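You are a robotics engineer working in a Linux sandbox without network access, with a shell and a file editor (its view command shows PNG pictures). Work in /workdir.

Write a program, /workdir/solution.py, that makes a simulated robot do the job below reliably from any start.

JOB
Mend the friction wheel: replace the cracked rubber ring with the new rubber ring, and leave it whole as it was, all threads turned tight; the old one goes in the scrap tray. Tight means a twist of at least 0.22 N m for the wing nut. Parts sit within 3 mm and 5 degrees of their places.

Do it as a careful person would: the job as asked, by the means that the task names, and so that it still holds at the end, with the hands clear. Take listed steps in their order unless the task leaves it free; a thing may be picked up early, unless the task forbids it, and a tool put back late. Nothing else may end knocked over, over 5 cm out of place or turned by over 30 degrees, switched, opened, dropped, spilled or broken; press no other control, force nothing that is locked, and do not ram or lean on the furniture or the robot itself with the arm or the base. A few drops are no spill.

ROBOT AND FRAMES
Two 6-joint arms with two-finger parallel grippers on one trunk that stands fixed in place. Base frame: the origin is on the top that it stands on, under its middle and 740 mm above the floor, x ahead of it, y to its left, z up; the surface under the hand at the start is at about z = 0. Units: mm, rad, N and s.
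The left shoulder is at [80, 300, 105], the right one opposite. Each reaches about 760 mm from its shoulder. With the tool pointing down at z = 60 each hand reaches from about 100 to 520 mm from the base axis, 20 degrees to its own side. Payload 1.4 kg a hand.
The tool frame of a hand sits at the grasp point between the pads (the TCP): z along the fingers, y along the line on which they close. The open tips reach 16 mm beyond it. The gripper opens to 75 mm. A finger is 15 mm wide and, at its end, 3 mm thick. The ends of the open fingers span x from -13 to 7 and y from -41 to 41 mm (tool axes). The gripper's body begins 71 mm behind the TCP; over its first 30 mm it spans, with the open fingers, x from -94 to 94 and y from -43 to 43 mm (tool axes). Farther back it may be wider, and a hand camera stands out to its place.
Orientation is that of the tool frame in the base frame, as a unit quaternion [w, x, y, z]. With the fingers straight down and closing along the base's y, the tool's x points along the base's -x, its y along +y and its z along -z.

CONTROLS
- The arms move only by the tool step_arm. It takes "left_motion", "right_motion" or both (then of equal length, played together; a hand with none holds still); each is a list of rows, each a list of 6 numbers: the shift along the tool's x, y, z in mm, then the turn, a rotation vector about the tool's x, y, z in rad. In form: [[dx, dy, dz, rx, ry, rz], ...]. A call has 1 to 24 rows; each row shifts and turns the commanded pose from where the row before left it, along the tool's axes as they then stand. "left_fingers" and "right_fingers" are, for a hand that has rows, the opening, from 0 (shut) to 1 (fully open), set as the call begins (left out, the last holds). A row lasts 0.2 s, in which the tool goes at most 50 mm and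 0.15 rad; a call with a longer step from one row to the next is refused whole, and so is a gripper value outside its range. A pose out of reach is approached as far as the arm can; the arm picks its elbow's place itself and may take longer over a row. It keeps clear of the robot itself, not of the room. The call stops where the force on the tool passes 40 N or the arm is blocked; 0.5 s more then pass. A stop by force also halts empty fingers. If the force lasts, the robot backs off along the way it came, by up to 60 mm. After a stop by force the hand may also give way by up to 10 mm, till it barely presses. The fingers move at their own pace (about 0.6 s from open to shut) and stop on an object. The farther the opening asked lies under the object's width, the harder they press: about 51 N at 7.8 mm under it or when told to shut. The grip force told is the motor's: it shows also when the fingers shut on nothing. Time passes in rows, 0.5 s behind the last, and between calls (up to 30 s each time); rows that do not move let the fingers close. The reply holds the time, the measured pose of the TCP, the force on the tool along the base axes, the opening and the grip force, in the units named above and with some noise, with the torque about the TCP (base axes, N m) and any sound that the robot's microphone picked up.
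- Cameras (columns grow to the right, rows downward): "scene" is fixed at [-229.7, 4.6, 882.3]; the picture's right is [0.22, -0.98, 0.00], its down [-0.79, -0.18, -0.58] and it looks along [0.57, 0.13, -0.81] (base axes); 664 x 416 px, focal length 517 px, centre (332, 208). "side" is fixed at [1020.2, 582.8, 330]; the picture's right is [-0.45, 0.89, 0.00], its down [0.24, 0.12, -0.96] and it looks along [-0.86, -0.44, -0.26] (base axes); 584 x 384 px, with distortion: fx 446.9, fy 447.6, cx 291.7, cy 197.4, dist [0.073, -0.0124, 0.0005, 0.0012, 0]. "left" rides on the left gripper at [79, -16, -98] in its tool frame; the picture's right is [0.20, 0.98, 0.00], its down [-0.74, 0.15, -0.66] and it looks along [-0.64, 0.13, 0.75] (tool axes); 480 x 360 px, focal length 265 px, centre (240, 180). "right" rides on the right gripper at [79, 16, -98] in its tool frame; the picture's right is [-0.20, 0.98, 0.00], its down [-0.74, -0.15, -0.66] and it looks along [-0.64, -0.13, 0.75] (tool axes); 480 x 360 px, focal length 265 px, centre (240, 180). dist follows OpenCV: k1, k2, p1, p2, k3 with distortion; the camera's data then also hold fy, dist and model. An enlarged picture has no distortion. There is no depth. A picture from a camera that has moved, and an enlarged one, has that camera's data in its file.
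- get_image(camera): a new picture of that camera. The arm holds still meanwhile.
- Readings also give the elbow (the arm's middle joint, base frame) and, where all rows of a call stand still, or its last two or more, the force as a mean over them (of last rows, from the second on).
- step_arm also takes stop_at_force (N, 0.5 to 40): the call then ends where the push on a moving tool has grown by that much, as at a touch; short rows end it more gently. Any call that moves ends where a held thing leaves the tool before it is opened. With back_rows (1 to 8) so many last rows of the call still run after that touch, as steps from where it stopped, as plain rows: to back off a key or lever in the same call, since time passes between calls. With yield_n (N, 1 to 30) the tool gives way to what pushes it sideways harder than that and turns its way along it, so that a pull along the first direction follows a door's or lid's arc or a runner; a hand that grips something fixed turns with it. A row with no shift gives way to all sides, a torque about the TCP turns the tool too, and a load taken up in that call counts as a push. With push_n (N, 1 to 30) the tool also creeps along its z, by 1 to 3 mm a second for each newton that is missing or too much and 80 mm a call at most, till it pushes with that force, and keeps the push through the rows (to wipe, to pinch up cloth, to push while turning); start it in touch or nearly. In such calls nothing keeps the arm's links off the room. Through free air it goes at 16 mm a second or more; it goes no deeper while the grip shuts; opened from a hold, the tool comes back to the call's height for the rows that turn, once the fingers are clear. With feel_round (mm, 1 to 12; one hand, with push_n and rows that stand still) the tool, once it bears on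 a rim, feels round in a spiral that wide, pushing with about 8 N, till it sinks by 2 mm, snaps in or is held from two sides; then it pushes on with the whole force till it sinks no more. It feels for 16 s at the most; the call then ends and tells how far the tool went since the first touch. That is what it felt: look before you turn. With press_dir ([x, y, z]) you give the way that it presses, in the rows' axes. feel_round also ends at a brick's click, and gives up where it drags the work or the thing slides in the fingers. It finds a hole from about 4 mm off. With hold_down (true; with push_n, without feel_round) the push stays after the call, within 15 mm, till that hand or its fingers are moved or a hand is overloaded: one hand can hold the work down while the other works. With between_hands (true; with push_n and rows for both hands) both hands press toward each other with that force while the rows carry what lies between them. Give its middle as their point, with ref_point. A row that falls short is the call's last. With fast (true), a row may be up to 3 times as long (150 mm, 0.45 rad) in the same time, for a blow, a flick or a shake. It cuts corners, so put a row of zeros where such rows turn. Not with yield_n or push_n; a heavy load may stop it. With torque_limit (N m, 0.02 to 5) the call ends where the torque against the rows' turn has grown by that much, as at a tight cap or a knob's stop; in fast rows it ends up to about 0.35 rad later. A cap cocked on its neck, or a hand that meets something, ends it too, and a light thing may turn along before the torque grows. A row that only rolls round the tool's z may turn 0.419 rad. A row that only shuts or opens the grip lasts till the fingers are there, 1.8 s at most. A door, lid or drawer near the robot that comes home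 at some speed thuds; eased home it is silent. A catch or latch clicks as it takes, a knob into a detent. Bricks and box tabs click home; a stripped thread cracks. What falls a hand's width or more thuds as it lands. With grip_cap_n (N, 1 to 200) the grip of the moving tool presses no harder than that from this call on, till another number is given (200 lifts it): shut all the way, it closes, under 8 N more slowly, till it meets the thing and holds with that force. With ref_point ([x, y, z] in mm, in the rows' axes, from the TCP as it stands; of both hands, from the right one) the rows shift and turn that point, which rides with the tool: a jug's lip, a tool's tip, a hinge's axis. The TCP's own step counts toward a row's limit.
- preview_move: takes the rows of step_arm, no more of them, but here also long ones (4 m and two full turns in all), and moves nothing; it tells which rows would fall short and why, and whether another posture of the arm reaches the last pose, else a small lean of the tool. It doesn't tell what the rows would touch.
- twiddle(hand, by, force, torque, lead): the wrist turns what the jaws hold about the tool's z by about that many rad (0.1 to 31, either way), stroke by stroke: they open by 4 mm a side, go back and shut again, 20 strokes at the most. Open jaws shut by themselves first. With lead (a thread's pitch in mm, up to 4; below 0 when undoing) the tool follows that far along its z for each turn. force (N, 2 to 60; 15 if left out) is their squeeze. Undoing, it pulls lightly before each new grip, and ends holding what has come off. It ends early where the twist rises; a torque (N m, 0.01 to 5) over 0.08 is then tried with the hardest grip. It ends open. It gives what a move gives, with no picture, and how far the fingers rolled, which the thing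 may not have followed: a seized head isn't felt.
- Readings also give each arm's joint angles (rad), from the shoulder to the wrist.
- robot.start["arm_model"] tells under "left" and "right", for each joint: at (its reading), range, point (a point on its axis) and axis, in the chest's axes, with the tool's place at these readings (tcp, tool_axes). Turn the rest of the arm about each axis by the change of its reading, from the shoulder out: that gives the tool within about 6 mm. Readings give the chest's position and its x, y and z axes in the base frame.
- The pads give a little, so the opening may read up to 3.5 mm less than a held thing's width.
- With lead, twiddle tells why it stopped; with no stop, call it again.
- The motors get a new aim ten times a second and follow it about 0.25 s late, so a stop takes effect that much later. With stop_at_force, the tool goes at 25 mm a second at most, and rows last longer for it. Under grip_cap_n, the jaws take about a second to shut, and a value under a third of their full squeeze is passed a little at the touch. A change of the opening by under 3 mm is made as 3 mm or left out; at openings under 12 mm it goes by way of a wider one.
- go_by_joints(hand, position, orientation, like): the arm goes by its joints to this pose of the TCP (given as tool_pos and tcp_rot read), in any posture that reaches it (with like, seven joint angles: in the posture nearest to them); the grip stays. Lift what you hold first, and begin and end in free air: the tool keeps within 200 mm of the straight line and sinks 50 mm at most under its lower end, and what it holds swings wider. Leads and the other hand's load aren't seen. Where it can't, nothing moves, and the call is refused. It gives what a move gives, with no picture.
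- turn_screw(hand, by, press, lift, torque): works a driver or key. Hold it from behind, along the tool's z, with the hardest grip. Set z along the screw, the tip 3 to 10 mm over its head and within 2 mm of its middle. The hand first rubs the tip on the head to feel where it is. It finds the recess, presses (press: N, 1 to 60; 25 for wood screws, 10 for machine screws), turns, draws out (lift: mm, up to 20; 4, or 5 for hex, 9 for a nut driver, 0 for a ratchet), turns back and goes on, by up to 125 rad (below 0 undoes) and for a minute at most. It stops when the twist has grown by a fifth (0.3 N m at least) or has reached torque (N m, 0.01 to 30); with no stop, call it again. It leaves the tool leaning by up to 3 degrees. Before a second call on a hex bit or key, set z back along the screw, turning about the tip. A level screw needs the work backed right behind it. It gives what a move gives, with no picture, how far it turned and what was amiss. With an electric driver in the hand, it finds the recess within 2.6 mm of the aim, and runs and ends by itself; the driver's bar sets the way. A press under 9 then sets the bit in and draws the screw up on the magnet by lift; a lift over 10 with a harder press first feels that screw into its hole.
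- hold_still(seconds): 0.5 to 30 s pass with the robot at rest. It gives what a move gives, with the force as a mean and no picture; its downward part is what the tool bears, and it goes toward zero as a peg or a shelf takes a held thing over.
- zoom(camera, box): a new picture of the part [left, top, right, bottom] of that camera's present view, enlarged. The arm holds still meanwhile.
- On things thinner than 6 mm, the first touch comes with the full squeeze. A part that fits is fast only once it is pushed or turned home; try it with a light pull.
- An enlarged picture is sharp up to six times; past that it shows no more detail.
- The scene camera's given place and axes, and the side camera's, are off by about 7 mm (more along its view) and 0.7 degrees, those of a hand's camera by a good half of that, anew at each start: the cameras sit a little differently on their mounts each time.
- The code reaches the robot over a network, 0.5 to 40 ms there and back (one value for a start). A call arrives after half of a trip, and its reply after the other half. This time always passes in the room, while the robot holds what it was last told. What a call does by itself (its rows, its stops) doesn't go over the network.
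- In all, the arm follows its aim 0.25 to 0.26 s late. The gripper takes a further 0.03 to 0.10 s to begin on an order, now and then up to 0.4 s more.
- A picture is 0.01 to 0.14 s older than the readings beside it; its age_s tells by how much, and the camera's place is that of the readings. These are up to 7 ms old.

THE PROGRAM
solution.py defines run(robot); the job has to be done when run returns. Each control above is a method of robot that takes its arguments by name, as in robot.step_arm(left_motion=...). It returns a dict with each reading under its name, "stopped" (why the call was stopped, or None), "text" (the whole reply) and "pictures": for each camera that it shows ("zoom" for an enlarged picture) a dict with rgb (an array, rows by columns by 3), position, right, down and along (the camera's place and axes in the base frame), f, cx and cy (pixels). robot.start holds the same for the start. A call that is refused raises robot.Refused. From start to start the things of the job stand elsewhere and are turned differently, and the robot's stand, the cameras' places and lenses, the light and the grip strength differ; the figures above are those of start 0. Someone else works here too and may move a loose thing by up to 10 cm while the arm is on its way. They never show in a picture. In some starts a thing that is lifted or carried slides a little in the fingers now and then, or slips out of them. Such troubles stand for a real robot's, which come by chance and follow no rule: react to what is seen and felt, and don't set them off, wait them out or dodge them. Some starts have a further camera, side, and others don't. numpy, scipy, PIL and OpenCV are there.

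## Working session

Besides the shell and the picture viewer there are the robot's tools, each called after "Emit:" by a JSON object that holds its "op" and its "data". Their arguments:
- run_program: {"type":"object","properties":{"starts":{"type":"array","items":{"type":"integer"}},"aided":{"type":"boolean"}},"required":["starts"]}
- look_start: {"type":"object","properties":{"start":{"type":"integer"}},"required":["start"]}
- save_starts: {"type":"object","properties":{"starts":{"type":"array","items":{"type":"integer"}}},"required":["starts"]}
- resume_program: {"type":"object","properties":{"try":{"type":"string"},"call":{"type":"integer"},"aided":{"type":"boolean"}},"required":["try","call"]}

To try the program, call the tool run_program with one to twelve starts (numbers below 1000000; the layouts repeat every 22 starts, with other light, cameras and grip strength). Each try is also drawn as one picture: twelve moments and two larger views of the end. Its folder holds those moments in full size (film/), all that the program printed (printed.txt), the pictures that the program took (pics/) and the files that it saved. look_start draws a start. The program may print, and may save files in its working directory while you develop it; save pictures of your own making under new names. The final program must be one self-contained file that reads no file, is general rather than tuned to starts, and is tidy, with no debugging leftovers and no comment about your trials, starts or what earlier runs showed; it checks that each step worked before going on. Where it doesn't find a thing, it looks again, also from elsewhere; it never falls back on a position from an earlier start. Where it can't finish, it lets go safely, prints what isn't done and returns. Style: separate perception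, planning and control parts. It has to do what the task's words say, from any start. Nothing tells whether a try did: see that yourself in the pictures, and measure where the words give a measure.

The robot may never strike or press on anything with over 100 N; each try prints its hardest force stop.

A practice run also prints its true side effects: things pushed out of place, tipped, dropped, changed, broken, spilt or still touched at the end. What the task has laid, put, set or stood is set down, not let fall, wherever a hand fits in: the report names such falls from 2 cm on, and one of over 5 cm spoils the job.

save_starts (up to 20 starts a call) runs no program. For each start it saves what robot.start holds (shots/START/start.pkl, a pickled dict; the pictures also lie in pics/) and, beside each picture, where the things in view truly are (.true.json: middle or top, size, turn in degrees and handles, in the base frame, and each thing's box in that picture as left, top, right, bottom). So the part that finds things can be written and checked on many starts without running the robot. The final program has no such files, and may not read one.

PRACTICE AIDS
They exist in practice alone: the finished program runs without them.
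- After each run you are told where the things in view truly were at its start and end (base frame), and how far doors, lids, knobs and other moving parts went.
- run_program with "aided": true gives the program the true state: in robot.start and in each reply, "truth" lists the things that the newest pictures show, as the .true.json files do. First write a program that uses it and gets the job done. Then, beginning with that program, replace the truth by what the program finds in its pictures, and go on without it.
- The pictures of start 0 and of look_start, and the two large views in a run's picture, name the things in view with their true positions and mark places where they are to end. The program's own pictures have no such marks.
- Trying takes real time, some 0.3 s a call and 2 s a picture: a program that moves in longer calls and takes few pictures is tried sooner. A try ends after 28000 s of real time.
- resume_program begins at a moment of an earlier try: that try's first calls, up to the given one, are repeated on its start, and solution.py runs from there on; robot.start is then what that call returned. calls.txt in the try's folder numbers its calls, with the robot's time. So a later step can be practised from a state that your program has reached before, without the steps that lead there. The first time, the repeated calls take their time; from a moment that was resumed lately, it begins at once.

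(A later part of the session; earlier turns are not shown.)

```bash
cd /workdir; ls; wc -l src/*; ls dev; ls runs | tail -20
```

```text
__pycache__
dev
pics
runs
shots
solution.py
solution_020_final.py
src
src_018
src_020
src_023
start0
  129 src/p0.py
  540 src/p1.py
  325 src/p2.py
  387 src/p3.py
  520 src/p4.py
 1901 total
a.png
b.png
b.py
ba.py
build.sh
cams.py
ck_bare.pkl
col.py
dbg.py
dead.py
e1.py
e2.py
e3.py
e4.py
e5.py
e6.py
ed.py
err.py
fba.py
fing.py
g1.py
g2.py
head.py
hull.py
kin.py
last.sh
lay.py
lg.py
lib.py
load.py
m0.png
m1.png
m2.png
m3.png
mods.py
mont.py
mt.py
play.py
poses.pkl
reach.py
rec.py
resp.py
sm.sh
t1.py
t3.py
t_a.py
t_d0.py
t_d1.py
t_d2.py
t_d3.py
t_find.py
t_fine.py
t_fine2.py
t_held.py
t_lag.py
t_map.py
t_nut.py
t_plan.py
t_r.py
t_s.py
t_spot.py
t_x.py
t_y.py
t_z.py
tail.py
v1.py
vis0.py
wing.py
x.sh
x10.py
x11.py
x7.py
x8.py
x9.py
xd.py
xh.py
xl.py
xm.py
xn.py
xp.py
xs.py
026_start20
026_start21
026_start3
026_start4
026_start5
026_start7
026_start8
027_start2
028_start0
028_start1
028_start11
028_start13
028_start2
028_start20
028_start21
028_start3
028_start4
028_start5
028_start7
028_start8
```

```bash
cd /workdir; cat src/p4.py
```

```text
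# --------------------------------------------------------------------------------------
# The job
# --------------------------------------------------------------------------------------

# Offsets to try in turn when a part comes to rest on a stud instead of going over it.
NEAR_MISSES = [np.zeros(3)] + [radius * direction(angle) for radius in (1.6, 3.0) for angle in np.radians([0, 180, 60, 240, 120, 300])]
HUB_WIDTH, HUB_OPENING = 26.5, 45.0
NUT_LIKENESS = 0.67


class Job:
    def __init__(self, robot):
        self.link = Link(robot)
        self.arm, self.helper = Arm(self.link, "left"), Arm(self.link, "right")
        self.shoulders = [self.arm.kinematics.shoulder, self.helper.kinematics.shoulder]
        self.table = Table(self.shoulders)
        self.scene_balance = colour_balance(robot.start["pictures"]["scene"]["rgb"])
        self.first_scene = Picture(robot.start["pictures"]["scene"], self.scene_balance)
        self.studs, self.threaded = {}, {}

    @property
    def wheel(self):
        return self.table.things["wheel"]

    def steps(self):
        return [("find the wheel", self.get_ready), ("find the tray", self.survey), ("find the new ring", self.fetch_new_ring),
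                ("find room for the clamp plate", self.reserve_room),
                *[(f"take off {nut}", partial(self.take_off_nut, nut)) for nut in NUTS],
                ("take off the clamp plate", self.take_off_plate),
                ("lay the cracked ring in the scrap tray", self.scrap_old_ring),
                ("seat the new ring", self.seat_new_ring),
                ("put the clamp plate back", self.seat_plate),
                *[(f"screw {nut} back on", partial(self.screw_on_nut, nut)) for nut in NUTS],
                *[(f"check that {nut} is tight", partial(self.screw_on_nut, nut)) for nut in NUTS],
                ("check the mended wheel", self.inspect)]

    def attempt(self, step, tries=6):
        for left in reversed(range(tries)):
            try:
                return step()
            except Missed as miss:
                DEBUG.p('MISSED', miss)  # dev
                if isinstance(miss, Slipped):
                    self.table.place(miss.name, miss.pose)
                    self.threaded.pop(miss.name, None)
                if not left:
                    raise Failed(str(miss))

    # Looking

    def look(self, arm):
        """A picture of the table, past what the hand holds."""
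        picture = arm.look().past(ring_hulls(arm.pose @ arm.load) if arm.holds in RING_MASKS else [])
        self.table.note(picture)
        return picture

    def scene(self):
        return Picture(self.link.call("get_image", camera="scene")["pictures"]["scene"], self.scene_balance)

    def viewpoints(self, arm, name):
        """Where to look for a thing: where it last was, where the scene camera spots it, then all round."""
        if name in self.table.things:
            yield viewpoint(arm.kinematics, self.table.position(name), FINDERS[name].height)
        for take_picture in (lambda: self.first_scene, self.scene)[name in self.table.things:]:
            spot = FINDERS[name].spot(take_picture())
            if spot.score > 0.06:
                yield viewpoint(arm.kinematics, spot.pose[:3, 3], FINDERS[name].height)
        yield from lookouts(arm.kinematics)

    def locate(self, arm, name):
        """Finds a thing with a hand's camera."""
        finder = FINDERS[name]
        for view in self.viewpoints(arm, name):
            arm.travel(view, FULL_OPENING, roughly=True)
            picture = self.look(arm)
            spot = finder.spot(picture)
            better = viewpoint(arm.kinematics, spot.pose[:3, 3], finder.height)
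            if spot.score > 0.1 and apart(better[:3, 3], view[:3, 3]) > 35:
                arm.travel(better, roughly=True)
                picture = self.look(arm)
                spot = finder.spot(picture)
            near = spot.pose if spot.score > 0.1 else self.table.things.get(name)
            pose = None if near is None else finder.find(picture, near)
            DEBUG.p('locate', name, '%.2f' % spot.score, DEBUG.desc(pose), DEBUG.truth(name))  # dev
            if pose is not None:
                self.table.place(name, pose)
                return pose
        raise Missed(f"the {name} is nowhere to be seen")

    def lies_at(self, name, place, slack):
        """Looks whether a large thing lies level at a place, within so many mm to the side."""
        off = invert(place) @ self.locate(self.arm, name)
        DEBUG.p('lies at', to_step(off)[:3], np.degrees(tilt_of(off)))  # dev
        return np.abs(off[:2, 3]).max() < slack and abs(off[2, 3]) < 10 and tilt_of(off) < 0.08

    def look_at_nut(self, name, ground, size=35.0):
        """An enlarged picture of a point of the ground, past what else might be taken for this nut."""
        return self.arm.look(ground + [0, 0, NUT_H], size).past(self.table.hulls(name, ground[2]))

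    def locate_nut(self, name):
        """Finds a loose nut: from close by if it should stand on the free table, else by a search."""
        arm, place = self.arm, self.table.position(name)
        for roll in (0.0, 1.2) if self.table.lies_free(name) else ():
            arm.travel(grip_from_above(flat(place), arm.azimuth(place) + roll, 55), NUT_OPENING)
            nut = find_nut(self.look_at_nut(name, place), place, 20)
            DEBUG.p('locate', name, DEBUG.desc(nut), DEBUG.nut(arm))  # dev
            if nut is not None:
                return nut
        return self.search_nut(name)

    def search_nut(self, name):
        """Looks over the wheel and the table, in widening rounds, for a nut that may lie in any way."""
        arm, last = self.arm, at_height(self.table.position(name), 0)
        rounds = [radius * direction(arm.azimuth(last) + angle) for radius in (110, 230) for angle in np.arange(6) * np.pi / 3]
        for aim in last + np.array([np.zeros(3)] + rounds):
            view = viewpoint(arm.kinematics, aim)
            if self.table.headroom()[cells(view[:3, 3])] < HAND_R:
                continue
            arm.travel(view, FULL_OPENING, roughly=True)
            picture = self.look(arm)
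            for ground, within in ((aim, 140), (at_height(self.wheel[:3, 3], NUT_SEAT), PLATE_R)):
                spot = spot_stray_nut(picture.past(self.table.hulls(name, ground[2])), ground, within)
                if spot.score > 0.3 and self.table.clearance(7)[cells(spot.pose[:3, 3])] > 0:
                    match = match_nut(self.look_at_nut(name, spot.pose[:3, 3], 45), spot.pose[:3, 3])
                    DEBUG.p('search', name, '%.2f %.2f' % (spot.score, match.score), DEBUG.desc(match.pose), DEBUG.things('wing nut'))  # dev
                    if match.score > NUT_LIKENESS:
                        return match.pose
        raise Failed(f"{name} is nowhere to be seen")

    # Getting ready

    def get_ready(self):
        """Chooses the arm that is nearer to the wheel and calibrates it on views of the wheel."""
        spot = spot_wheel(self.first_scene)
        if spot.score < 0.1:
            self.arm.retreat()
            self.helper.retreat()
            spot = spot_wheel(self.scene())
        self.arm, self.helper = sorted((self.arm, self.helper), key=lambda arm: apart(arm.kinematics.shoulder, spot.pose[:3, 3]))
        arm, sightings = self.arm, []
        self.helper.retreat()
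        arm.calibrate_camera()
        wheel = self.locate(arm, "wheel")
        centre = wheel[:3, 3]
        for roll, height, lean in ((0, 105, 0), (0.9, 102, 0), (1.7, 102, 0), (0, 115, 0.3), (-0.9, 102, 0), (-1.7, 102, 0)):
            arm.move(tool_down(centre + [0, 0, height], arm.azimuth(centre) + roll, lean), rest=2, opening=30)
            picture = arm.look(centre + [0, 0, NUT_SEAT], 85)
            seen = find_wheel(picture, spot_wheel(picture).pose)
            DEBUG.p('wheel', DEBUG.desc(seen))  # dev
            if seen is not None:
                seen = facing(seen, yaw_of(wheel) + wrap(yaw_of(seen) - yaw_of(wheel), 2 * np.pi / 3))
                sightings.append((arm.reached, invert(picture.pose) @ seen))
        if len(sightings) < 4:
            raise Missed("the wheel shows too poorly")
        self.table = Table(self.shoulders)
        self.table.place("wheel", arm.calibrate_joints(sightings, wheel))
        self.table.place("old ring", self.wheel @ shift(z=DISC_TOP))
        self.table.place("plate", self.wheel @ shift(z=PLATE_SEAT))
        for name, stud in zip(NUTS, STUDS):
            self.table.place(name, self.wheel @ shift(*at_height(stud, NUT_SEAT)))

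    def survey(self):
        self.table.note(self.first_scene)
        self.locate(self.arm, "tray")
        for view in lookouts(self.arm.kinematics):
            self.arm.travel(view, FULL_OPENING, roughly=True)
            self.look(self.arm)

    def fetch_new_ring(self):
        """Finds the new ring; if it lies before the other arm, that one brings it nearer."""
        arm, helper, name = self.arm, self.helper, "new ring"
        if not helper.holds:
            try:
                ring = self.locate(arm, name)
                if apart(ring[:3, 3], helper.position) > 170 and apart(ring[:3, 3], arm.kinematics.shoulder) < 560:
                    return ring
            except Missed:
                self.table.things.pop(name, None)
            arm.retreat()
            helper.calibrate_camera()
            self.pick_ring(helper, name, self.locate(helper, name), flat(self.handover_place(name)))
        place = flat(self.handover_place(name))
        self.put_ring(helper, name, place, 20)
        helper.retreat()
        return self.locate(arm, name)

    def handover_place(self, name):
        return self.free_place(name, np.mean(self.shoulders, 0) + [150, 0, 0], self.shoulders, 480)

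    # Lifting and setting down

    def draw_clear(self, arm):
        """If the thing in the hand lies on the table partly under the wheel's rim, slides it out."""
        held = (arm.pose @ arm.load)[:3, 3]
        away = at_height(held - self.wheel[:3, 3], 0)
        overlap = RING_R + RADII[arm.holds] + 8 - np.linalg.norm(away)
        if overlap > 0 and held[2] < (DISC_TOP if arm.holds in NUTS else RING_H / 2):
            arm.move(shift(*at_height(away * overlap / np.linalg.norm(away), 6)) @ arm.aim, pace=6)

    def free_place(self, name, near, shoulders, reach):
        place = self.table.parking_place(name, near, shoulders, reach)
        if place is None:
            raise Failed(f"there is no room on the table for the {name}")
        return place

    def reserve_room(self):
        place = self.free_place("plate", self.wheel[:3, 3], [self.arm.kinematics.shoulder], 370)
        self.table.place("plate's place", flat(place))

    def set_down(self, name, pose):
        arm = self.arm
        arm.travel(shift(z=18) @ arm.holding_at(pose))
        gap = arm.lower(arm.holding_at(pose))
        DEBUG.state(arm, 'set down %s gap %.1f' % (name, gap), name=name)  # dev
        if abs(gap) > 10:
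            self.table.low &= apart(GRID, pose[:3, 3]) > RADII[name]
            raise Missed(f"the {name} didn't come to rest on the table")
        self.table.place(name, shift(z=gap) @ pose)
        arm.release(arm.opening + 16)

    def park(self, name):
        """Sets the thing in the hand down on a free part of the table."""
        arm = self.arm
        held = arm.pose @ arm.load
        place = self.free_place(name, held[:3, 3], [arm.kinematics.shoulder], 370)
        self.set_down(name, flat(place, yaw_of(held) + arm.azimuth(place) - heading_of(arm.pose)))

    # Loose nuts

    def stand_nut(self, name):
        """Brings a loose nut to stand on a free part of the table, wherever and however it lies."""
        arm, stud = self.arm, self.studs[name]
        if not arm.holds and apart(self.table.position(name), stud) < 25:
            with suppress(Gone):
                Wrench(arm, name, stud, STUD_TOP - 2).undo()
        for _ in range(6):
            if arm.holds:
                self.put_nut_down(name)
            self.table.place(name, self.locate_nut(name))
            if self.table.lies_free(name):
                return self.table.things[name]
            self.take_stray_nut(name)
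        raise Missed(f"{name} doesn't come to stand")

    def take_stray_nut(self, name):
        arm, nut, failed = self.arm, self.table.things[name], []
        ground = at_height(apply(nut, BOSS), ground_under(nut))
        while len(failed) < 3 and (grip := plan_nut_grip(arm, self.table, name, failed)):
            arm.travel(shift(z=56) @ grip.tool, grip.opening)
            match = match_nut(self.look_at_nut(name, ground), ground)
            error = shift(*at_height(apply(match.pose, BOSS) - ground, 0) * (match.score > NUT_LIKENESS))
            arm.settle(shift(z=52) @ error @ grip.tool, 1.0)
            gap = arm.lower(error @ grip.tool)
            DEBUG.state(arm, 'stray %.2f %s lean %.2f room %.0f gap %.1f' % (match.score, error[:2, 3], tilt_of(grip.tool) - np.pi, self.table.finger_room(apply(grip.tool, finger_points(grip.opening)), name), gap), name=name)  # dev
            if abs(gap) < 10:
                arm.move(shift(z=gap - 5) @ error @ grip.tool)
                arm.grasp(name, shift(z=gap) @ error @ nut, 23, 14.5)
                self.draw_clear(arm)
                arm.rise()
                DEBUG.state(arm, 'stray up', name=name)  # dev
                return
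            failed.append(grip.tool)
        raise Missed(f"the fingers don't get at {name}")

    def put_nut_down(self, name):
        """Sets the nut in the hand down upright if the grip allows that, else so that it can be stood up next."""
        arm, lying = self.arm, self.table.things[name]
        righting = righting_grip(lying).tool
        if tilt_of(lying) < 1:
            self.park(name)
        elif np.allclose((righting @ arm.load)[:3, :3], lying[:3, :3], atol=0.15):
            self.set_down(name, grounded(righted(righting) @ arm.load))
        else:
            self.set_down(name, plan_righting_place(arm, self.table, name))

    # Taking the wheel apart

    def take_off_nut(self, name):
        arm = self.arm
        if name not in self.studs:
            self.studs[name] = self.sight_stud(NUTS.index(name))
            self.threaded[name] = Wrench(arm, name, self.studs[name], NUT_SEAT)
        if name in self.threaded:
            self.threaded[name].undo()
            DEBUG.state(arm, 'off at %.1f' % self.threaded[name].height, name=name)  # dev
            del self.threaded[name]
            arm.rise()
            arm.refit_load(fit_held_nut, arm.look(apply(arm.pose, [0, 0, 12]), 20))
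        self.stand_nut(name)

    def sight_stud(self, index):
        """The place of a stud as it is seen from the posture that works its nut."""
        arm, stud = self.arm, apply(self.wheel, STUDS[index])
        arm.travel(grip_from_above(flat(stud), arm.azimuth(stud), TRAVEL_HEIGHT), NUT_OPENING)
        picture = arm.look(apply(self.wheel, [0, 0, NUT_SEAT]), 85)
        fit = fit_outlines(picture, self.wheel, wheel_outlines(range(index, 3)), [8, 4, 2], [3, 3, 3, 0.01, 0.01, 0.01])
        DEBUG.p('stud', fit.support, fit.seen, apply(fit.pose, STUDS[index]) - stud)  # dev
        return apply(fit.pose, STUDS[index]) if fit.holds() else stud

    def pick_plate(self, plate):
        arm = self.arm
        grip = grip_from_above(plate, arm.azimuth(plate[:3, 3]), PLATE_H + GRIP_HEIGHT)
        arm.travel(grip @ shift(z=-25), HUB_OPENING)
        plate = fit_plate(arm.look(), plate)
        DEBUG.p('close', DEBUG.desc(plate), DEBUG.truth('plate'))  # dev
        if plate is None:
            raise Missed("the plate isn't where it was")
        grip = grip_from_above(plate, heading_of(grip), PLATE_H + GRIP_HEIGHT)
        arm.move(grip, pace=10)
        arm.settle(grip, 1.0)
        arm.grasp("plate", plate, HUB_WIDTH)
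        arm.lift()
        DEBUG.state(arm, 'plate up', name='plate')  # dev

    def take_off_plate(self):
        arm = self.arm
        self.table.things.pop("plate's place", None)
        if not arm.holds:
            plate = self.locate(arm, "plate")
            if self.table.lies_free("plate"):
                return
            self.pick_plate(plate)
        arm.refit_load(fit_plate, arm.look())
        self.park("plate")
        self.locate(arm, "plate")
        if not self.table.lies_free("plate"):
            raise Missed("the plate doesn't lie free on the table")

    # The rings

    def pick_ring(self, arm, name, ring, target):
        """Takes a ring by its wall, in a grasp that suits the target."""
        plan = plan_ring_move(arm, self.table, name, ring, target)
        if plan is None:
            raise Failed(f"the {arm.side} arm can't take the {name} to its place")
        held, ring = plan
        DEBUG.p('plan', name, DEBUG.plan, 'roll %.0f' % np.degrees(wrap(yaw_of(ring) - arm.azimuth(ring[:3, 3]))))  # dev
        arm.travel(ring @ shift(z=35) @ invert(held), RING_OPENING)
        seen = fit_ring(arm.look(), ring, RING_MASKS[name])
        DEBUG.p('close', DEBUG.desc(seen), DEBUG.truth(name))  # dev
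        if seen is None:
            raise Missed(f"the {name} isn't where it was")
        ring = facing(seen, yaw_of(ring))
        grip = ring @ invert(held)
        arm.move(grip, pace=10)
        arm.settle(grip, 1.2)
        arm.grasp(name, ring, RING_H)
        self.draw_clear(arm)
        arm.lift()
        DEBUG.state(arm, 'ring up', name=name)  # dev

    def put_ring(self, arm, name, place, slack=10):
        """Sets the ring in the hand down; it may meet its place so many mm too high or too low."""
        put = best_ring_turn(arm, self.table, name, place, arm.load).plan
        if put is None:
            raise Failed(f"the {arm.side} arm can't bring the {name} to its place")
        arm.travel(shift(z=40) @ arm.holding_at(put))
        arm.refit_load(partial(fit_ring, mask=RING_MASKS[name]), arm.look())
        arm.settle(shift(z=34) @ arm.holding_at(put), 1.0)
        gap = arm.lower(arm.holding_at(put), slack + 10)
        DEBUG.state(arm, 'put %s gap %.1f' % (name, gap), name=name)  # dev
        if abs(gap) > slack:
            raise Missed(f"the {name} didn't go down into its place")
        self.table.place(name, shift(z=gap) @ put)
        arm.release(RING_H + 12)
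        arm.rise()

    def tray_floor(self):
        return self.locate(self.arm, "tray") @ shift(z=TRAY_FLOOR)

    def scrap_old_ring(self):
        arm, name = self.arm, "old ring"
        if not arm.holds:
            floor = self.tray_floor()
            if self.lies_at(name, floor, 28):
                return
            self.pick_ring(arm, name, self.table.things[name], floor)
        self.put_ring(arm, name, self.tray_floor(), 14)
        if not self.lies_at(name, self.tray_floor(), 28):
            raise Missed("the cracked ring doesn't lie in the tray")

    def seat_new_ring(self):
        arm, name, seat = self.arm, "new ring", self.wheel @ shift(z=DISC_TOP)
        if not arm.holds:
            self.pick_ring(arm, name, self.fetch_new_ring(), seat)
        self.put_ring(arm, name, seat)
        if not self.lies_at(name, seat, 3.5):
            raise Missed("the new ring doesn't sit true")

    # Putting the wheel together

    def put_plate(self):
        """Lowers the plate in the hand over the studs."""
        arm = self.arm
        for offset in NEAR_MISSES:
            seats = [shift(*offset) @ self.wheel @ shift(z=PLATE_SEAT) @ spin(angle) for angle in STUD_ANGLES]
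            seat = min(seats, key=lambda seat: abs(wrap(heading_of(arm.holding_at(seat)) - arm.azimuth(seat[:3, 3]))))
            (arm.move if offset.any() else arm.travel)(shift(z=24) @ arm.holding_at(seat))
            arm.refit_load(fit_plate, arm.look())
            arm.settle(shift(z=18) @ arm.holding_at(seat))
            gap = arm.lower(arm.holding_at(seat))
            DEBUG.state(arm, 'plate gap %.1f' % gap, name='plate')  # dev
            if abs(gap) < 4:
                self.table.place("plate", seat)
                arm.release(HUB_OPENING)
                return
        raise Missed("the plate doesn't go over the studs")

    def seat_plate(self):
        if not self.arm.holds:
            self.pick_plate(self.locate(self.arm, "plate"))
        self.put_plate()
        if not self.lies_at("plate", self.wheel @ shift(z=PLATE_SEAT), 6):
            raise Missed("the plate doesn't sit true")

    def pick_nut(self, name):
        arm, nut = self.arm, self.stand_nut(name)
        azimuth = arm.azimuth(nut[:3, 3])
        arm.move(grip_from_above(nut, azimuth + wrap(yaw_of(nut) - azimuth, np.pi), GRIP_HEIGHT + 24))
        arm.trim()
        nut = find_nut(arm.look(apply(nut, [0, 0, NUT_H]), 25), nut[:3, 3], 8)
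        DEBUG.p('close', DEBUG.desc(nut), DEBUG.nut(arm))  # dev
        if nut is None:
            raise Missed(f"{name} isn't where it was")
        nut = facing(nut, heading_of(arm.aim) + wrap(yaw_of(nut) - heading_of(arm.aim), np.pi))
        grip = grip_from_above(nut, yaw_of(nut), GRIP_HEIGHT - 1)
        arm.move(grip, pace=8)
        arm.settle(grip)
        arm.grasp(name, nut, NUT_WIDTH)

    def start_nut(self, name):
        """Sets the nut in the hand on its stud and turns it until a pull shows that the thread has caught."""
        arm, stud = self.arm, self.studs[name]
        azimuth = arm.azimuth(stud)

        def holding(place, height, roll):
            return arm.holding_at(flat(place + [0, 0, height], azimuth + roll))

        arm.travel(holding(stud, STUD_TOP + 26, ROLL_LIMIT))
        for offset in NEAR_MISSES:
            arm.refit_load(fit_held_nut, arm.look(apply(arm.pose, [0, 0, 12]), 20))
            place = stud
            for _ in range(2):
                arm.settle(holding(place + offset, STUD_TOP + 26, ROLL_LIMIT), 1.0, 2)
                seen = fit_stud(arm.look(place + [0, 0, STUD_TOP], 30), place)
                DEBUG.p('stud', None if seen is None else seen - stud)  # dev
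                place = place if seen is None else seen
            place = place + offset
            arm.move(holding(place, STUD_TOP + 5, ROLL_LIMIT), pace=10)
            arm.settle(holding(place, STUD_TOP + 4, ROLL_LIMIT), 0.6)
            gap = arm.lower(holding(place, STUD_TOP, ROLL_LIMIT))
            DEBUG.state(arm, 'nut gap %.1f' % gap, place + [0, 0, STUD_TOP + GRIP_HEIGHT], name=name)  # dev
            arm.move(holding(place, STUD_TOP + gap - 8, -np.pi / 2), swing=0.14, rest=0)
            rest = arm.position[2]
            arm.move(shift(z=18) @ arm.aim)
            DEBUG.state(arm, 'pull %.1f' % (arm.position[2] - rest), place + [0, 0, STUD_TOP + GRIP_HEIGHT], name=name)  # dev
            if arm.position[2] < rest + 3:
                arm.holds = None
                return
            arm.move(holding(stud, STUD_TOP + 26, -np.pi / 2), rest=0)
            arm.move(holding(stud, STUD_TOP + 26, ROLL_LIMIT))
        raise Missed(f"{name} doesn't take the thread")

    def screw_on_nut(self, name):
        arm = self.arm
        if name in self.threaded:
            self.threaded[name].engage(0.3)
        else:
            self.pick_nut(name)
            self.start_nut(name)
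            self.threaded[name] = Wrench(arm, name, self.studs[name], STUD_TOP - 2.8)
            self.table.place(name, self.threaded[name].nut)
        wrench = self.threaded[name]
        wrench.tighten()
        DEBUG.state(arm, 'tight at %.1f' % wrench.height, name=name)  # dev
        if wrench.height > NUT_SEAT + 2.5:
            wrench.undo()
            del self.threaded[name]
            raise Missed(f"{name} jams before it is down")
        wrench.height = NUT_SEAT
        arm.release(NUT_OPENING)

    def inspect(self):
        """Looks whether the plate and all three nuts are in their places."""
        arm, unseen = self.arm, np.ones(3, bool)
        for aside in (0, 45, -45):
            arm.travel(shift(*aside * direction(arm.azimuth(self.wheel[:3, 3]) + np.pi / 2)) @ viewpoint(arm.kinematics, self.wheel[:3, 3]), FULL_OPENING)
            fit = fit_outlines(arm.look(), self.wheel, wheel_outlines(range(3)), [6, 3, 2], [3, 3, 3, 0.02, 0.02, 0.02])
            DEBUG.p('inspect', fit.support, fit.seen, to_step(invert(self.wheel) @ fit.pose))  # dev
            unseen &= ~(fit.holds() & (fit.support[3:] >= 10))
            if not unseen.any():
                return
        raise Failed("the wheel doesn't look whole")

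    def let_go(self):
        """Sets down what a hand still holds, and draws the hands back."""
        for arm in (self.arm, self.helper):
            if arm.holds:
                arm.lower(shift(z=-(arm.pose @ arm.load)[2, 3]) @ arm.pose)
            arm.release(max(arm.opening, min(arm.opening + 15, HUB_OPENING)))
            arm.retreat()


def run(robot):
    job = Job(robot)
    steps = job.steps()
    steps = DEBUG.begin(job, steps)  # dev
    try:
        while steps:
            DEBUG.step(job, steps)  # dev
            job.attempt(steps[0][1])
            steps.pop(0)
    except (Failed, robot.Refused) as failure:
        print(f"Stopped, as {failure}. Not done: {'; '.join(name for name, _ in steps)}.")
        DEBUG.p('FAILED', failure)  # dev
    try:
        job.attempt(job.let_go)
    except (Failed, robot.Refused) as failure:
        print(f"The hands are not clear, as {failure}.")
```

```bash
cd /workdir; cat src/p2.py
```

```text
# --------------------------------------------------------------------------------------
# Planning: the arm's kinematics
# --------------------------------------------------------------------------------------

JOINTS = [0, 1, 3, 4, 5, 6]
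ELBOW, PITCH_JOINTS, LEAST_BEND = 2, slice(1, 4), 0.3


class Kinematics:
    """Where an arm's six joints put its tool, and how to set them for a pose."""

    def __init__(self, model, chest):
        self.axes = np.array(model["axis"])[JOINTS] @ chest[:3, :3].T
        self.axes /= np.linalg.norm(self.axes, axis=1, keepdims=True)
        self.points = apply(chest, np.array(model["point"])[JOINTS])
        self.rest, self.limits = np.array(model["at"])[JOINTS], np.array(model["range"])[JOINTS]
        self.limits[ELBOW, 0] = LEAST_BEND
        self.tool = chest @ frame(orthonormal(np.array(model["tool_axes"]).T), model["tcp"])
        self.shoulder = at_height(self.points[0], 0)

    def azimuth(self, point):
        return np.arctan2(point[1] - self.shoulder[1], point[0] - self.shoulder[0])

    def forward_with_slopes(self, angles):
        pose, axes, points = np.eye(4), [], []
        for axis, point, angle in zip(self.axes, self.points, angles - self.rest):
            axes.append(pose[:3, :3] @ axis)
            points.append(apply(pose, point))
            rotation = turn(axis * angle)
            pose = pose @ frame(rotation, point - rotation @ point)
        pose = pose @ self.tool
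        return pose, np.c_[np.cross(axes, pose[:3, 3] - points), axes].T

    def forward(self, angles):
        return self.forward_with_slopes(angles)[0]

    def inverse(self, target, angles=None):
        """The angles for a pose, whatever their limits; None beyond the arm's length."""
        if angles is None:
            azimuth = self.azimuth(target[:3, 3])
            angles = self.rest + np.array([azimuth, 0, 0, 0, 0, wrap(heading_of(target) - azimuth)]) * self.axes[:, 2]
        weights = np.array([1, 1, 1, 200, 200, 200.0])
        for _ in range(30):
            pose, slopes = self.forward_with_slopes(angles)
            error = weights * np.r_[target[:3, 3] - pose[:3, 3], cv2.Rodrigues(target[:3, :3] @ pose[:3, :3].T)[0][:, 0]]
            if np.linalg.norm(error) < 0.01:
                return angles
            slopes = weights[:, None] * slopes
            change = np.linalg.solve(slopes.T @ slopes + 4 * np.eye(6), slopes.T @ error)
            angles = angles + change * min(1, 0.4 / np.abs(change).max())
        return None

    def allows(self, angles, margin):
        return angles is not None and np.all(np.abs(angles - self.limits.mean(1)) < np.ptp(self.limits, axis=1) / 2 - margin)

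    def leaning(self, target, lean):
        """This pose with its fingers leaning away from the shoulder."""
        axis = direction(self.azimuth(target[:3, 3]) - np.pi / 2)
        return frame(turn(lean * axis) @ target[:3, :3], target[:3, 3])


def straight_path(kinematics, start, target, pivot, pace, swing):
    """Tool poses that take a point of the tool along a straight line and keep the wrist within its range."""
    ends = np.array([apply(start, pivot), apply(target, pivot)])
    rolls = [wrap(heading_of(pose) - kinematics.azimuth(end)) for pose, end in zip((start, target), ends)]
    leans = [spin(-heading_of(pose)) @ pose for pose in (start, target)]
    tilt = to_step(invert(leans[0]) @ leans[1])[3:]

    def pose_at(part):
        point = ends[0] + part * (ends[1] - ends[0])
        heading = kinematics.azimuth(point) + rolls[0] + part * (rolls[1] - rolls[0])
        rotation = turn([0, 0, heading]) @ leans[0][:3, :3] @ turn(part * tilt)
        return frame(rotation, point - rotation @ pivot)

    samples = [pose_at(part) for part in np.linspace(0, 1, 9)]
    steps = np.array([to_step(invert(first) @ second) for first, second in zip(samples, samples[1:])])
    longest = max(np.linalg.norm(steps[:, :3], axis=1).max() / pace, np.linalg.norm(steps[:, 3:], axis=1).max() / swing)
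    count = max(1, int(np.ceil(8 * longest - 0.01)))
    return [pose_at(part / count) for part in range(1, count + 1)]


def joint_rows(kinematics, start, target, fast):
    """The rows from one set of angles to another, so many that none is too long and only the last joint moves fast."""
    longest = np.array([49, 0.148]) * (3 if fast else 1)
    for count in itertools.count(max(1, int(np.ceil(np.abs(target - start)[:-1].max() / 0.13)))):
        poses = [kinematics.forward(angles) for angles in np.linspace(start, target, count + 1)]
        steps = np.array([to_step(invert(first) @ second) for first, second in zip(poses, poses[1:])])
        if np.all(np.linalg.norm(steps.reshape(-1, 2, 3), axis=2) < longest):
            return np.where(np.abs(steps) < [0.02] * 3 + [1e-4] * 3, 0.0, steps).tolist()


def viewpoint(kinematics, place, height=220.0):
    """A tool pose in easy reach whose camera, at up to this height, sees a place clear of the fingers."""
    azimuth, distance = kinematics.azimuth(place), np.clip(apart(place, kinematics.shoulder), 180, 800)
    for height in np.arange(height, 190, -20):
        for lean in np.arange(0, 0.7, 0.05):
            tool = tool_down([0, 0, 0], azimuth, lean)
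            eye = kinematics.shoulder + (distance - height * np.tan(0.5 + lean)) * direction(azimuth) + [0, 0, height]
            tool = shift(*(eye - apply(tool, [79, 0, -98]))) @ tool
            angles = kinematics.inverse(tool) if (tool[:3, 3] - kinematics.shoulder) @ direction(azimuth) > 120 else None
            if kinematics.allows(angles, 0.05) and angles[ELBOW] > 0.8:
                return tool
    return tool


def lookouts(kinematics):
    """Tool poses near the shoulder that between them look over the arm's part of the table."""
    inwards = -np.sign(kinematics.shoulder[1])
    return [tool_down(kinematics.shoulder + 200 * direction(inwards * azimuth) + [0, 0, 170], inwards * (azimuth + roll), 0.15)
            for azimuth, roll in ((-0.1, -0.8), (0.0, 0.0), (0.6, 0.0), (0.8, 0.5))]


# --------------------------------------------------------------------------------------
# Planning: room on the table, and grasps
# --------------------------------------------------------------------------------------

NUTS = ["nut 1", "nut 2", "nut 3"]
RADII = {"wheel": RING_R, "old ring": RING_R, "new ring": RING_R, "plate": PLATE_R, "plate's place": PLATE_R,
         **dict.fromkeys(NUTS, WING_R)}
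# The upright solids of each thing: middle, inner and outer radius, and top.
SOLIDS = {"wheel": [((0, 0), -1, DISC_R, DISC_TOP)] + [(stud[:2], -1, 10, STUD_TOP) for stud in STUDS],
          "tray": [((0, 0), 92, TRAY_HALF, TRAY_RIM)], "plate": [((0, 0), -1, PLATE_R, PLATE_H), ((0, 0), -1, HUB_R, HUB_TOP)],
          **dict.fromkeys(RING_MASKS, [((0, 0), 60, RING_R, RING_H)]), **dict.fromkeys(NUTS, [((0, 0), -1, WING_R, 2 * NUT_H)])}
HAND_POINTS, HAND_R = np.array([(55, 0, -85), (-55, 0, -85), (-45, 0, -200)]), 50.0
MAST_R = 50.0
GRIP_HEIGHT = TIP + 3
RING_OPENING = 34.0


class Table:
    """The known things, and the cells of the grid that are seen to hold nothing tall."""

    def __init__(self, shoulders):
        self.things = {}
        self.low = np.any([apart(GRID, shoulder) < 150 for shoulder in shoulders], 0)

    def note(self, picture):
        self.low |= from_above(picture, "table", 0)

    def place(self, name, pose):
        self.things[name] = pose
        self.low |= self.distance(name, GRID) < 25

    def position(self, name):
        return self.things[name][:3, 3]

    def distance(self, name, points):
        if name == "tray":
            return np.abs(apply(invert(self.things[name]), points)[..., :2]).max(-1) - TRAY_HALF
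        return apart(points, self.position(name)) - RADII[name]

    def room(self, points, but):
        """How far these points are from the known things."""
        return np.min([self.distance(name, points) for name in self.things if name not in but], 0)

    def lies_free(self, name):
        """Whether a thing lies level on the bare table, clear of the others."""
        pose = self.things[name]
        return pose[2, 3] < 12 and tilt_of(pose) < 0.08 and self.room(pose[:3, 3], [name]) > RADII[name] + 8

    def hulls(self, name, ground):
        """What may be taken for a stray nut that lies on the table or, with the ground at its height, on the plate."""
        things = self.things
        hulls = [apply(things[nut], round_hull((0, 0), (12, 0), (WING_R + 4, 10), (WING_R + 4, 21))) for nut in NUTS if nut != name]
        if ground > DISC_TOP:
            hulls += [apply(things["wheel"], round_hull(stud, (HOLE_R, NUT_SEAT), (HOLE_R, STUD_TOP + 1))) for stud in STUDS]
            return hulls + ring_hulls(things["wheel"], np.array([(PLATE_R - 1, NUT_SEAT), (2 * PLATE_R, NUT_SEAT)]))
        tray = [(x * (TRAY_HALF + 5), y * (TRAY_HALF + 5), z) for x in (-1, 1) for y in (-1, 1) for z in (15, TRAY_RIM)]
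        wheel = round_hull((0, 0), (RING_R + 3, DISC_TOP), (RING_R + 3, PLATE_SEAT), (PLATE_R - 15, STUD_TOP))
        return hulls + [apply(things["tray"], tray), apply(things["wheel"], wheel)] + ring_hulls(things["new ring"])

    def finger_room(self, points, but):
        """How far sideways the nearest of these points is from anything that stands higher than it."""
        rooms = [np.inf]
        for name in self.things.keys() & SOLIDS.keys() - {but}:
            local = apply(invert(self.things[name]), points)
            for middle, inner, outer, top in SOLIDS[name]:
                radii = np.linalg.norm(local[local[:, 2] < top - 4, :2] - middle, np.inf if name == "tray" else 2, axis=1)
                rooms.extend(np.maximum(inner - radii, radii - outer))
        return min(rooms)

    def clearance(self, ignored):
        """For each cell, how far it is from any unseen patch that is wider than so many cells."""
        low = cv2.morphologyEx(self.low.astype(np.uint8), cv2.MORPH_CLOSE, np.ones((ignored, ignored), np.uint8))
        return np.minimum(CELL * cv2.distanceTransform(low, cv2.DIST_L2, 5), apart(GRID, [0, 0]) - MAST_R)

    def headroom(self):
        return self.clearance(15)

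    def corridor_room(self, name, points, headings):
        """The room beside a hand that leans in low, from these headings, on a thing at these points."""
        corridor = points + np.multiply.outer([0, 50, 100, 150], direction(headings))
        return np.minimum(self.room(corridor, [name, "plate's place"]), self.clearance(7)[cells(corridor)] + 15).min(0)

    def parking_place(self, name, near, shoulders, reach):
        """The free place for a thing that lies nearest to a point and within reach of these shoulders."""
        room, footing, headroom = self.room(GRID, [name]) - RADII[name], self.clearance(7) - RADII[name], self.headroom()
        distances = np.array([apart(GRID, shoulder) for shoulder in shoulders])
        for squeeze in (0, 10, 20):
            free = (room > 37 - squeeze) & (footing > 30 - squeeze) & (headroom > 125 - squeeze)
            free &= (distances.min(0) > 205 - squeeze) & (distances.max(0) < reach + squeeze)
            if free.any():
                return GRID[free][apart(GRID[free], near).argmin()]
        return None


def cells(points):
    indices = np.round((np.asarray(points) - GRID[0, 0])[..., :2] / CELL).astype(int)
    return tuple(np.moveaxis(np.clip(indices, 0, np.array(GRID.shape[:2]) - 1), -1, 0))


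def finger_points(opening):
    """Points on the outer faces of the fingers, in the tool's frame."""
    return np.array([(x, side * (opening / 2 + y), z) for side in (-1, 1)
                     for x, y, z in ((6, 2, 16), (-5, 2, 16), (-15, 2, 5), (-25, 2, -8), (6, 7, -8),
                                     (-33, 2, -22), (8, 10, -22), (-38, 2, -30), (10, 11, -27))])


def grip_from_above(part, heading, height=GRIP_HEIGHT):
    """The tool pose that is square on a nut or on the plate's hub."""
    return facing(part, heading) @ tool_down([0, 0, height], 0.0)


def ring_in_hand(lean, side):
    """A ring's pose in the tool's frame when its wall is gripped on this side."""
    tool = tool_down(np.zeros(3), 0.0, lean)
    return invert(shift(*([0, side * RING_WALL_R, RING_H / 2 + 1] - 10 * tool[:3, 2])) @ tool)


Choice = namedtuple("Choice", "cost plan")


def best_ring_turn(arm, table, name, place, held):
    """Of the turns of a held ring at a place, the reachable one that leaves the hand the most room."""
    headroom, choices = table.headroom(), []
    for roll in np.radians(np.arange(-90, 91, 10)):
        pose = facing(place, arm.azimuth(place[:3, 3]) + roll)
        tool = pose @ invert(held)
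        room = table.finger_room(apply(tool, finger_points(RING_OPENING)), name)
        overhead = np.clip(HAND_R + 50 - headroom[cells(apply(tool, HAND_POINTS))], 0, None).mean()
        choices.append(Choice(10 * abs(roll) + 2 * max(0, 25 - room) + 10 * max(0, -room) + overhead, pose))
    for choice in sorted(choices, key=lambda choice: choice.cost):
        if all(arm.solve(shift(z=rise) @ choice.plan @ invert(held), margin=0.03) is not None for rise in (45, -8)):
            return choice
    return Choice(np.inf, None)


def plan_ring_move(arm, table, name, source, target):
    """The grasp that suits both places best, with the ring's turn at the source; None if there is none."""
    best_cost, best = np.inf, None
    for lean in (0.0, 0.15, 0.3, 0.45, 0.55, 0.65, 0.72):
        for side in (-1, 1):
            held = ring_in_hand(lean, side)
            if 40 * lean < best_cost:
                pick, put = (best_ring_turn(arm, table, name, place, held) for place in (source, target))
                if 40 * lean + pick.cost + put.cost < best_cost:
                    best_cost, best = 40 * lean + pick.cost + put.cost, (held, pick.plan)
                    DEBUG.plan = (lean, side, round(pick.cost), round(put.cost))  # dev
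    return best


# A fallen nut is taken by the tips of its wings with a leaning hand, which then rolls half round to stand it up.
RIGHTING_LEANS, RIGHTING_ROLL = (-0.6, 0.8), np.radians(105)
BOSS, WING_TIPS = np.array([0, 0, 8.0]), np.array([0, 0, 15.7])
NutGrip = namedtuple("NutGrip", "tool opening")


def ground_under(nut):
    return NUT_SEAT if nut[2, 3] > DISC_TOP else 0.0


def nut_grip(nut, angle, lean, ahead=0.0):
    """The grip with the fingertips on the ground. Along the wings it closes on the boss, across them on their tips."""
    across, heading = abs(np.sin(angle)), yaw_of(nut) + angle
    middle, opening = apply(nut, BOSS + across * (WING_TIPS - BOSS)), 32 + 16 * across
    tool = tool_down(middle + ahead * direction(heading), heading, lean) @ shift(x=-6 * lean)
    spare = apply(tool, finger_points(opening))[:, 2].min() - ground_under(nut)
    return NutGrip(tool @ shift(z=spare / np.cos(lean)), opening)


def righting_grip(nut):
    return nut_grip(nut, -np.pi / 2, RIGHTING_LEANS[0])


def righted(tool):
    """The pose in which a righting grip sets its nut down."""
    return tool_down(at_height(tool[:3, 3], 22), heading_of(tool) + np.pi, RIGHTING_LEANS[1])


def can_right(arm, table, name):
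    tool = righting_grip(table.things[name]).tool
    return (all(arm.solve(shift(z=rise) @ pose) is not None for pose in (tool, righted(tool)) for rise in (-5, 80))
            and table.corridor_room(name, table.position(name), heading_of(tool)) > 35)


def plan_nut_grip(arm, table, name, failed):
    """The reachable grip on a stray nut that leaves the fingers the most room and is unlike the failed tool poses."""
    nut, choices = table.things[name], []
    fallen = tilt_of(nut) > 1
    if fallen and not failed and can_right(arm, table, name):
        return righting_grip(nut)
    for angle, lean, ahead in itertools.product(np.arange(24) * np.pi / 12, (-0.3, 0.0, 0.3, 0.55, 0.75), (-4, 0, 4)):
        grip = nut_grip(nut, angle, lean, ahead)
        room = table.finger_room(apply(grip.tool, finger_points(grip.opening)), name)
        awkward = 6 * abs(lean) + abs(ahead) + 3 * abs(np.sin(2 * angle)) + 2 * abs(abs(np.sin(angle)) - fallen)
        like_failed = sum(np.allclose(grip.tool[:3, :3], tool[:3, :3], atol=0.2) for tool in failed)
        choices.append(Choice(awkward + 8 * like_failed - 1.5 * min(room, 8), grip))
    for _, grip in sorted(choices, key=lambda choice: choice.cost):
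        if all(arm.solve(shift(z=rise) @ grip.tool, margin=0.08) is not None for rise in (-15, 56)):
            return grip
    return None


def plan_righting_place(arm, table, name):
    """Where and how to lay the fallen nut in the hand so that there is room to stand it up."""
    points, choices = GRID[np.abs(apart(GRID, arm.kinematics.shoulder) - 290) < 80], []
    lying = tool_down(np.zeros(3), 0.0) @ arm.load
    for side in (-1, 1):
        headings = arm.azimuth(points.T) + side * RIGHTING_ROLL
        costs = apart(points, arm.position) - 10 * np.minimum(table.corridor_room(name, points, headings), 70)
        best = costs.argmin()
        pose = grounded(flat(points[best], headings[best] + np.pi / 2 - yaw_of(lying)) @ shift(*-lying[:3, 3]) @ lying)
        choices.append(Choice(costs[best] + 1000 * (arm.solve(arm.holding_at(pose)) is None), pose))
    return min(choices, key=lambda choice: choice.cost).plan
```

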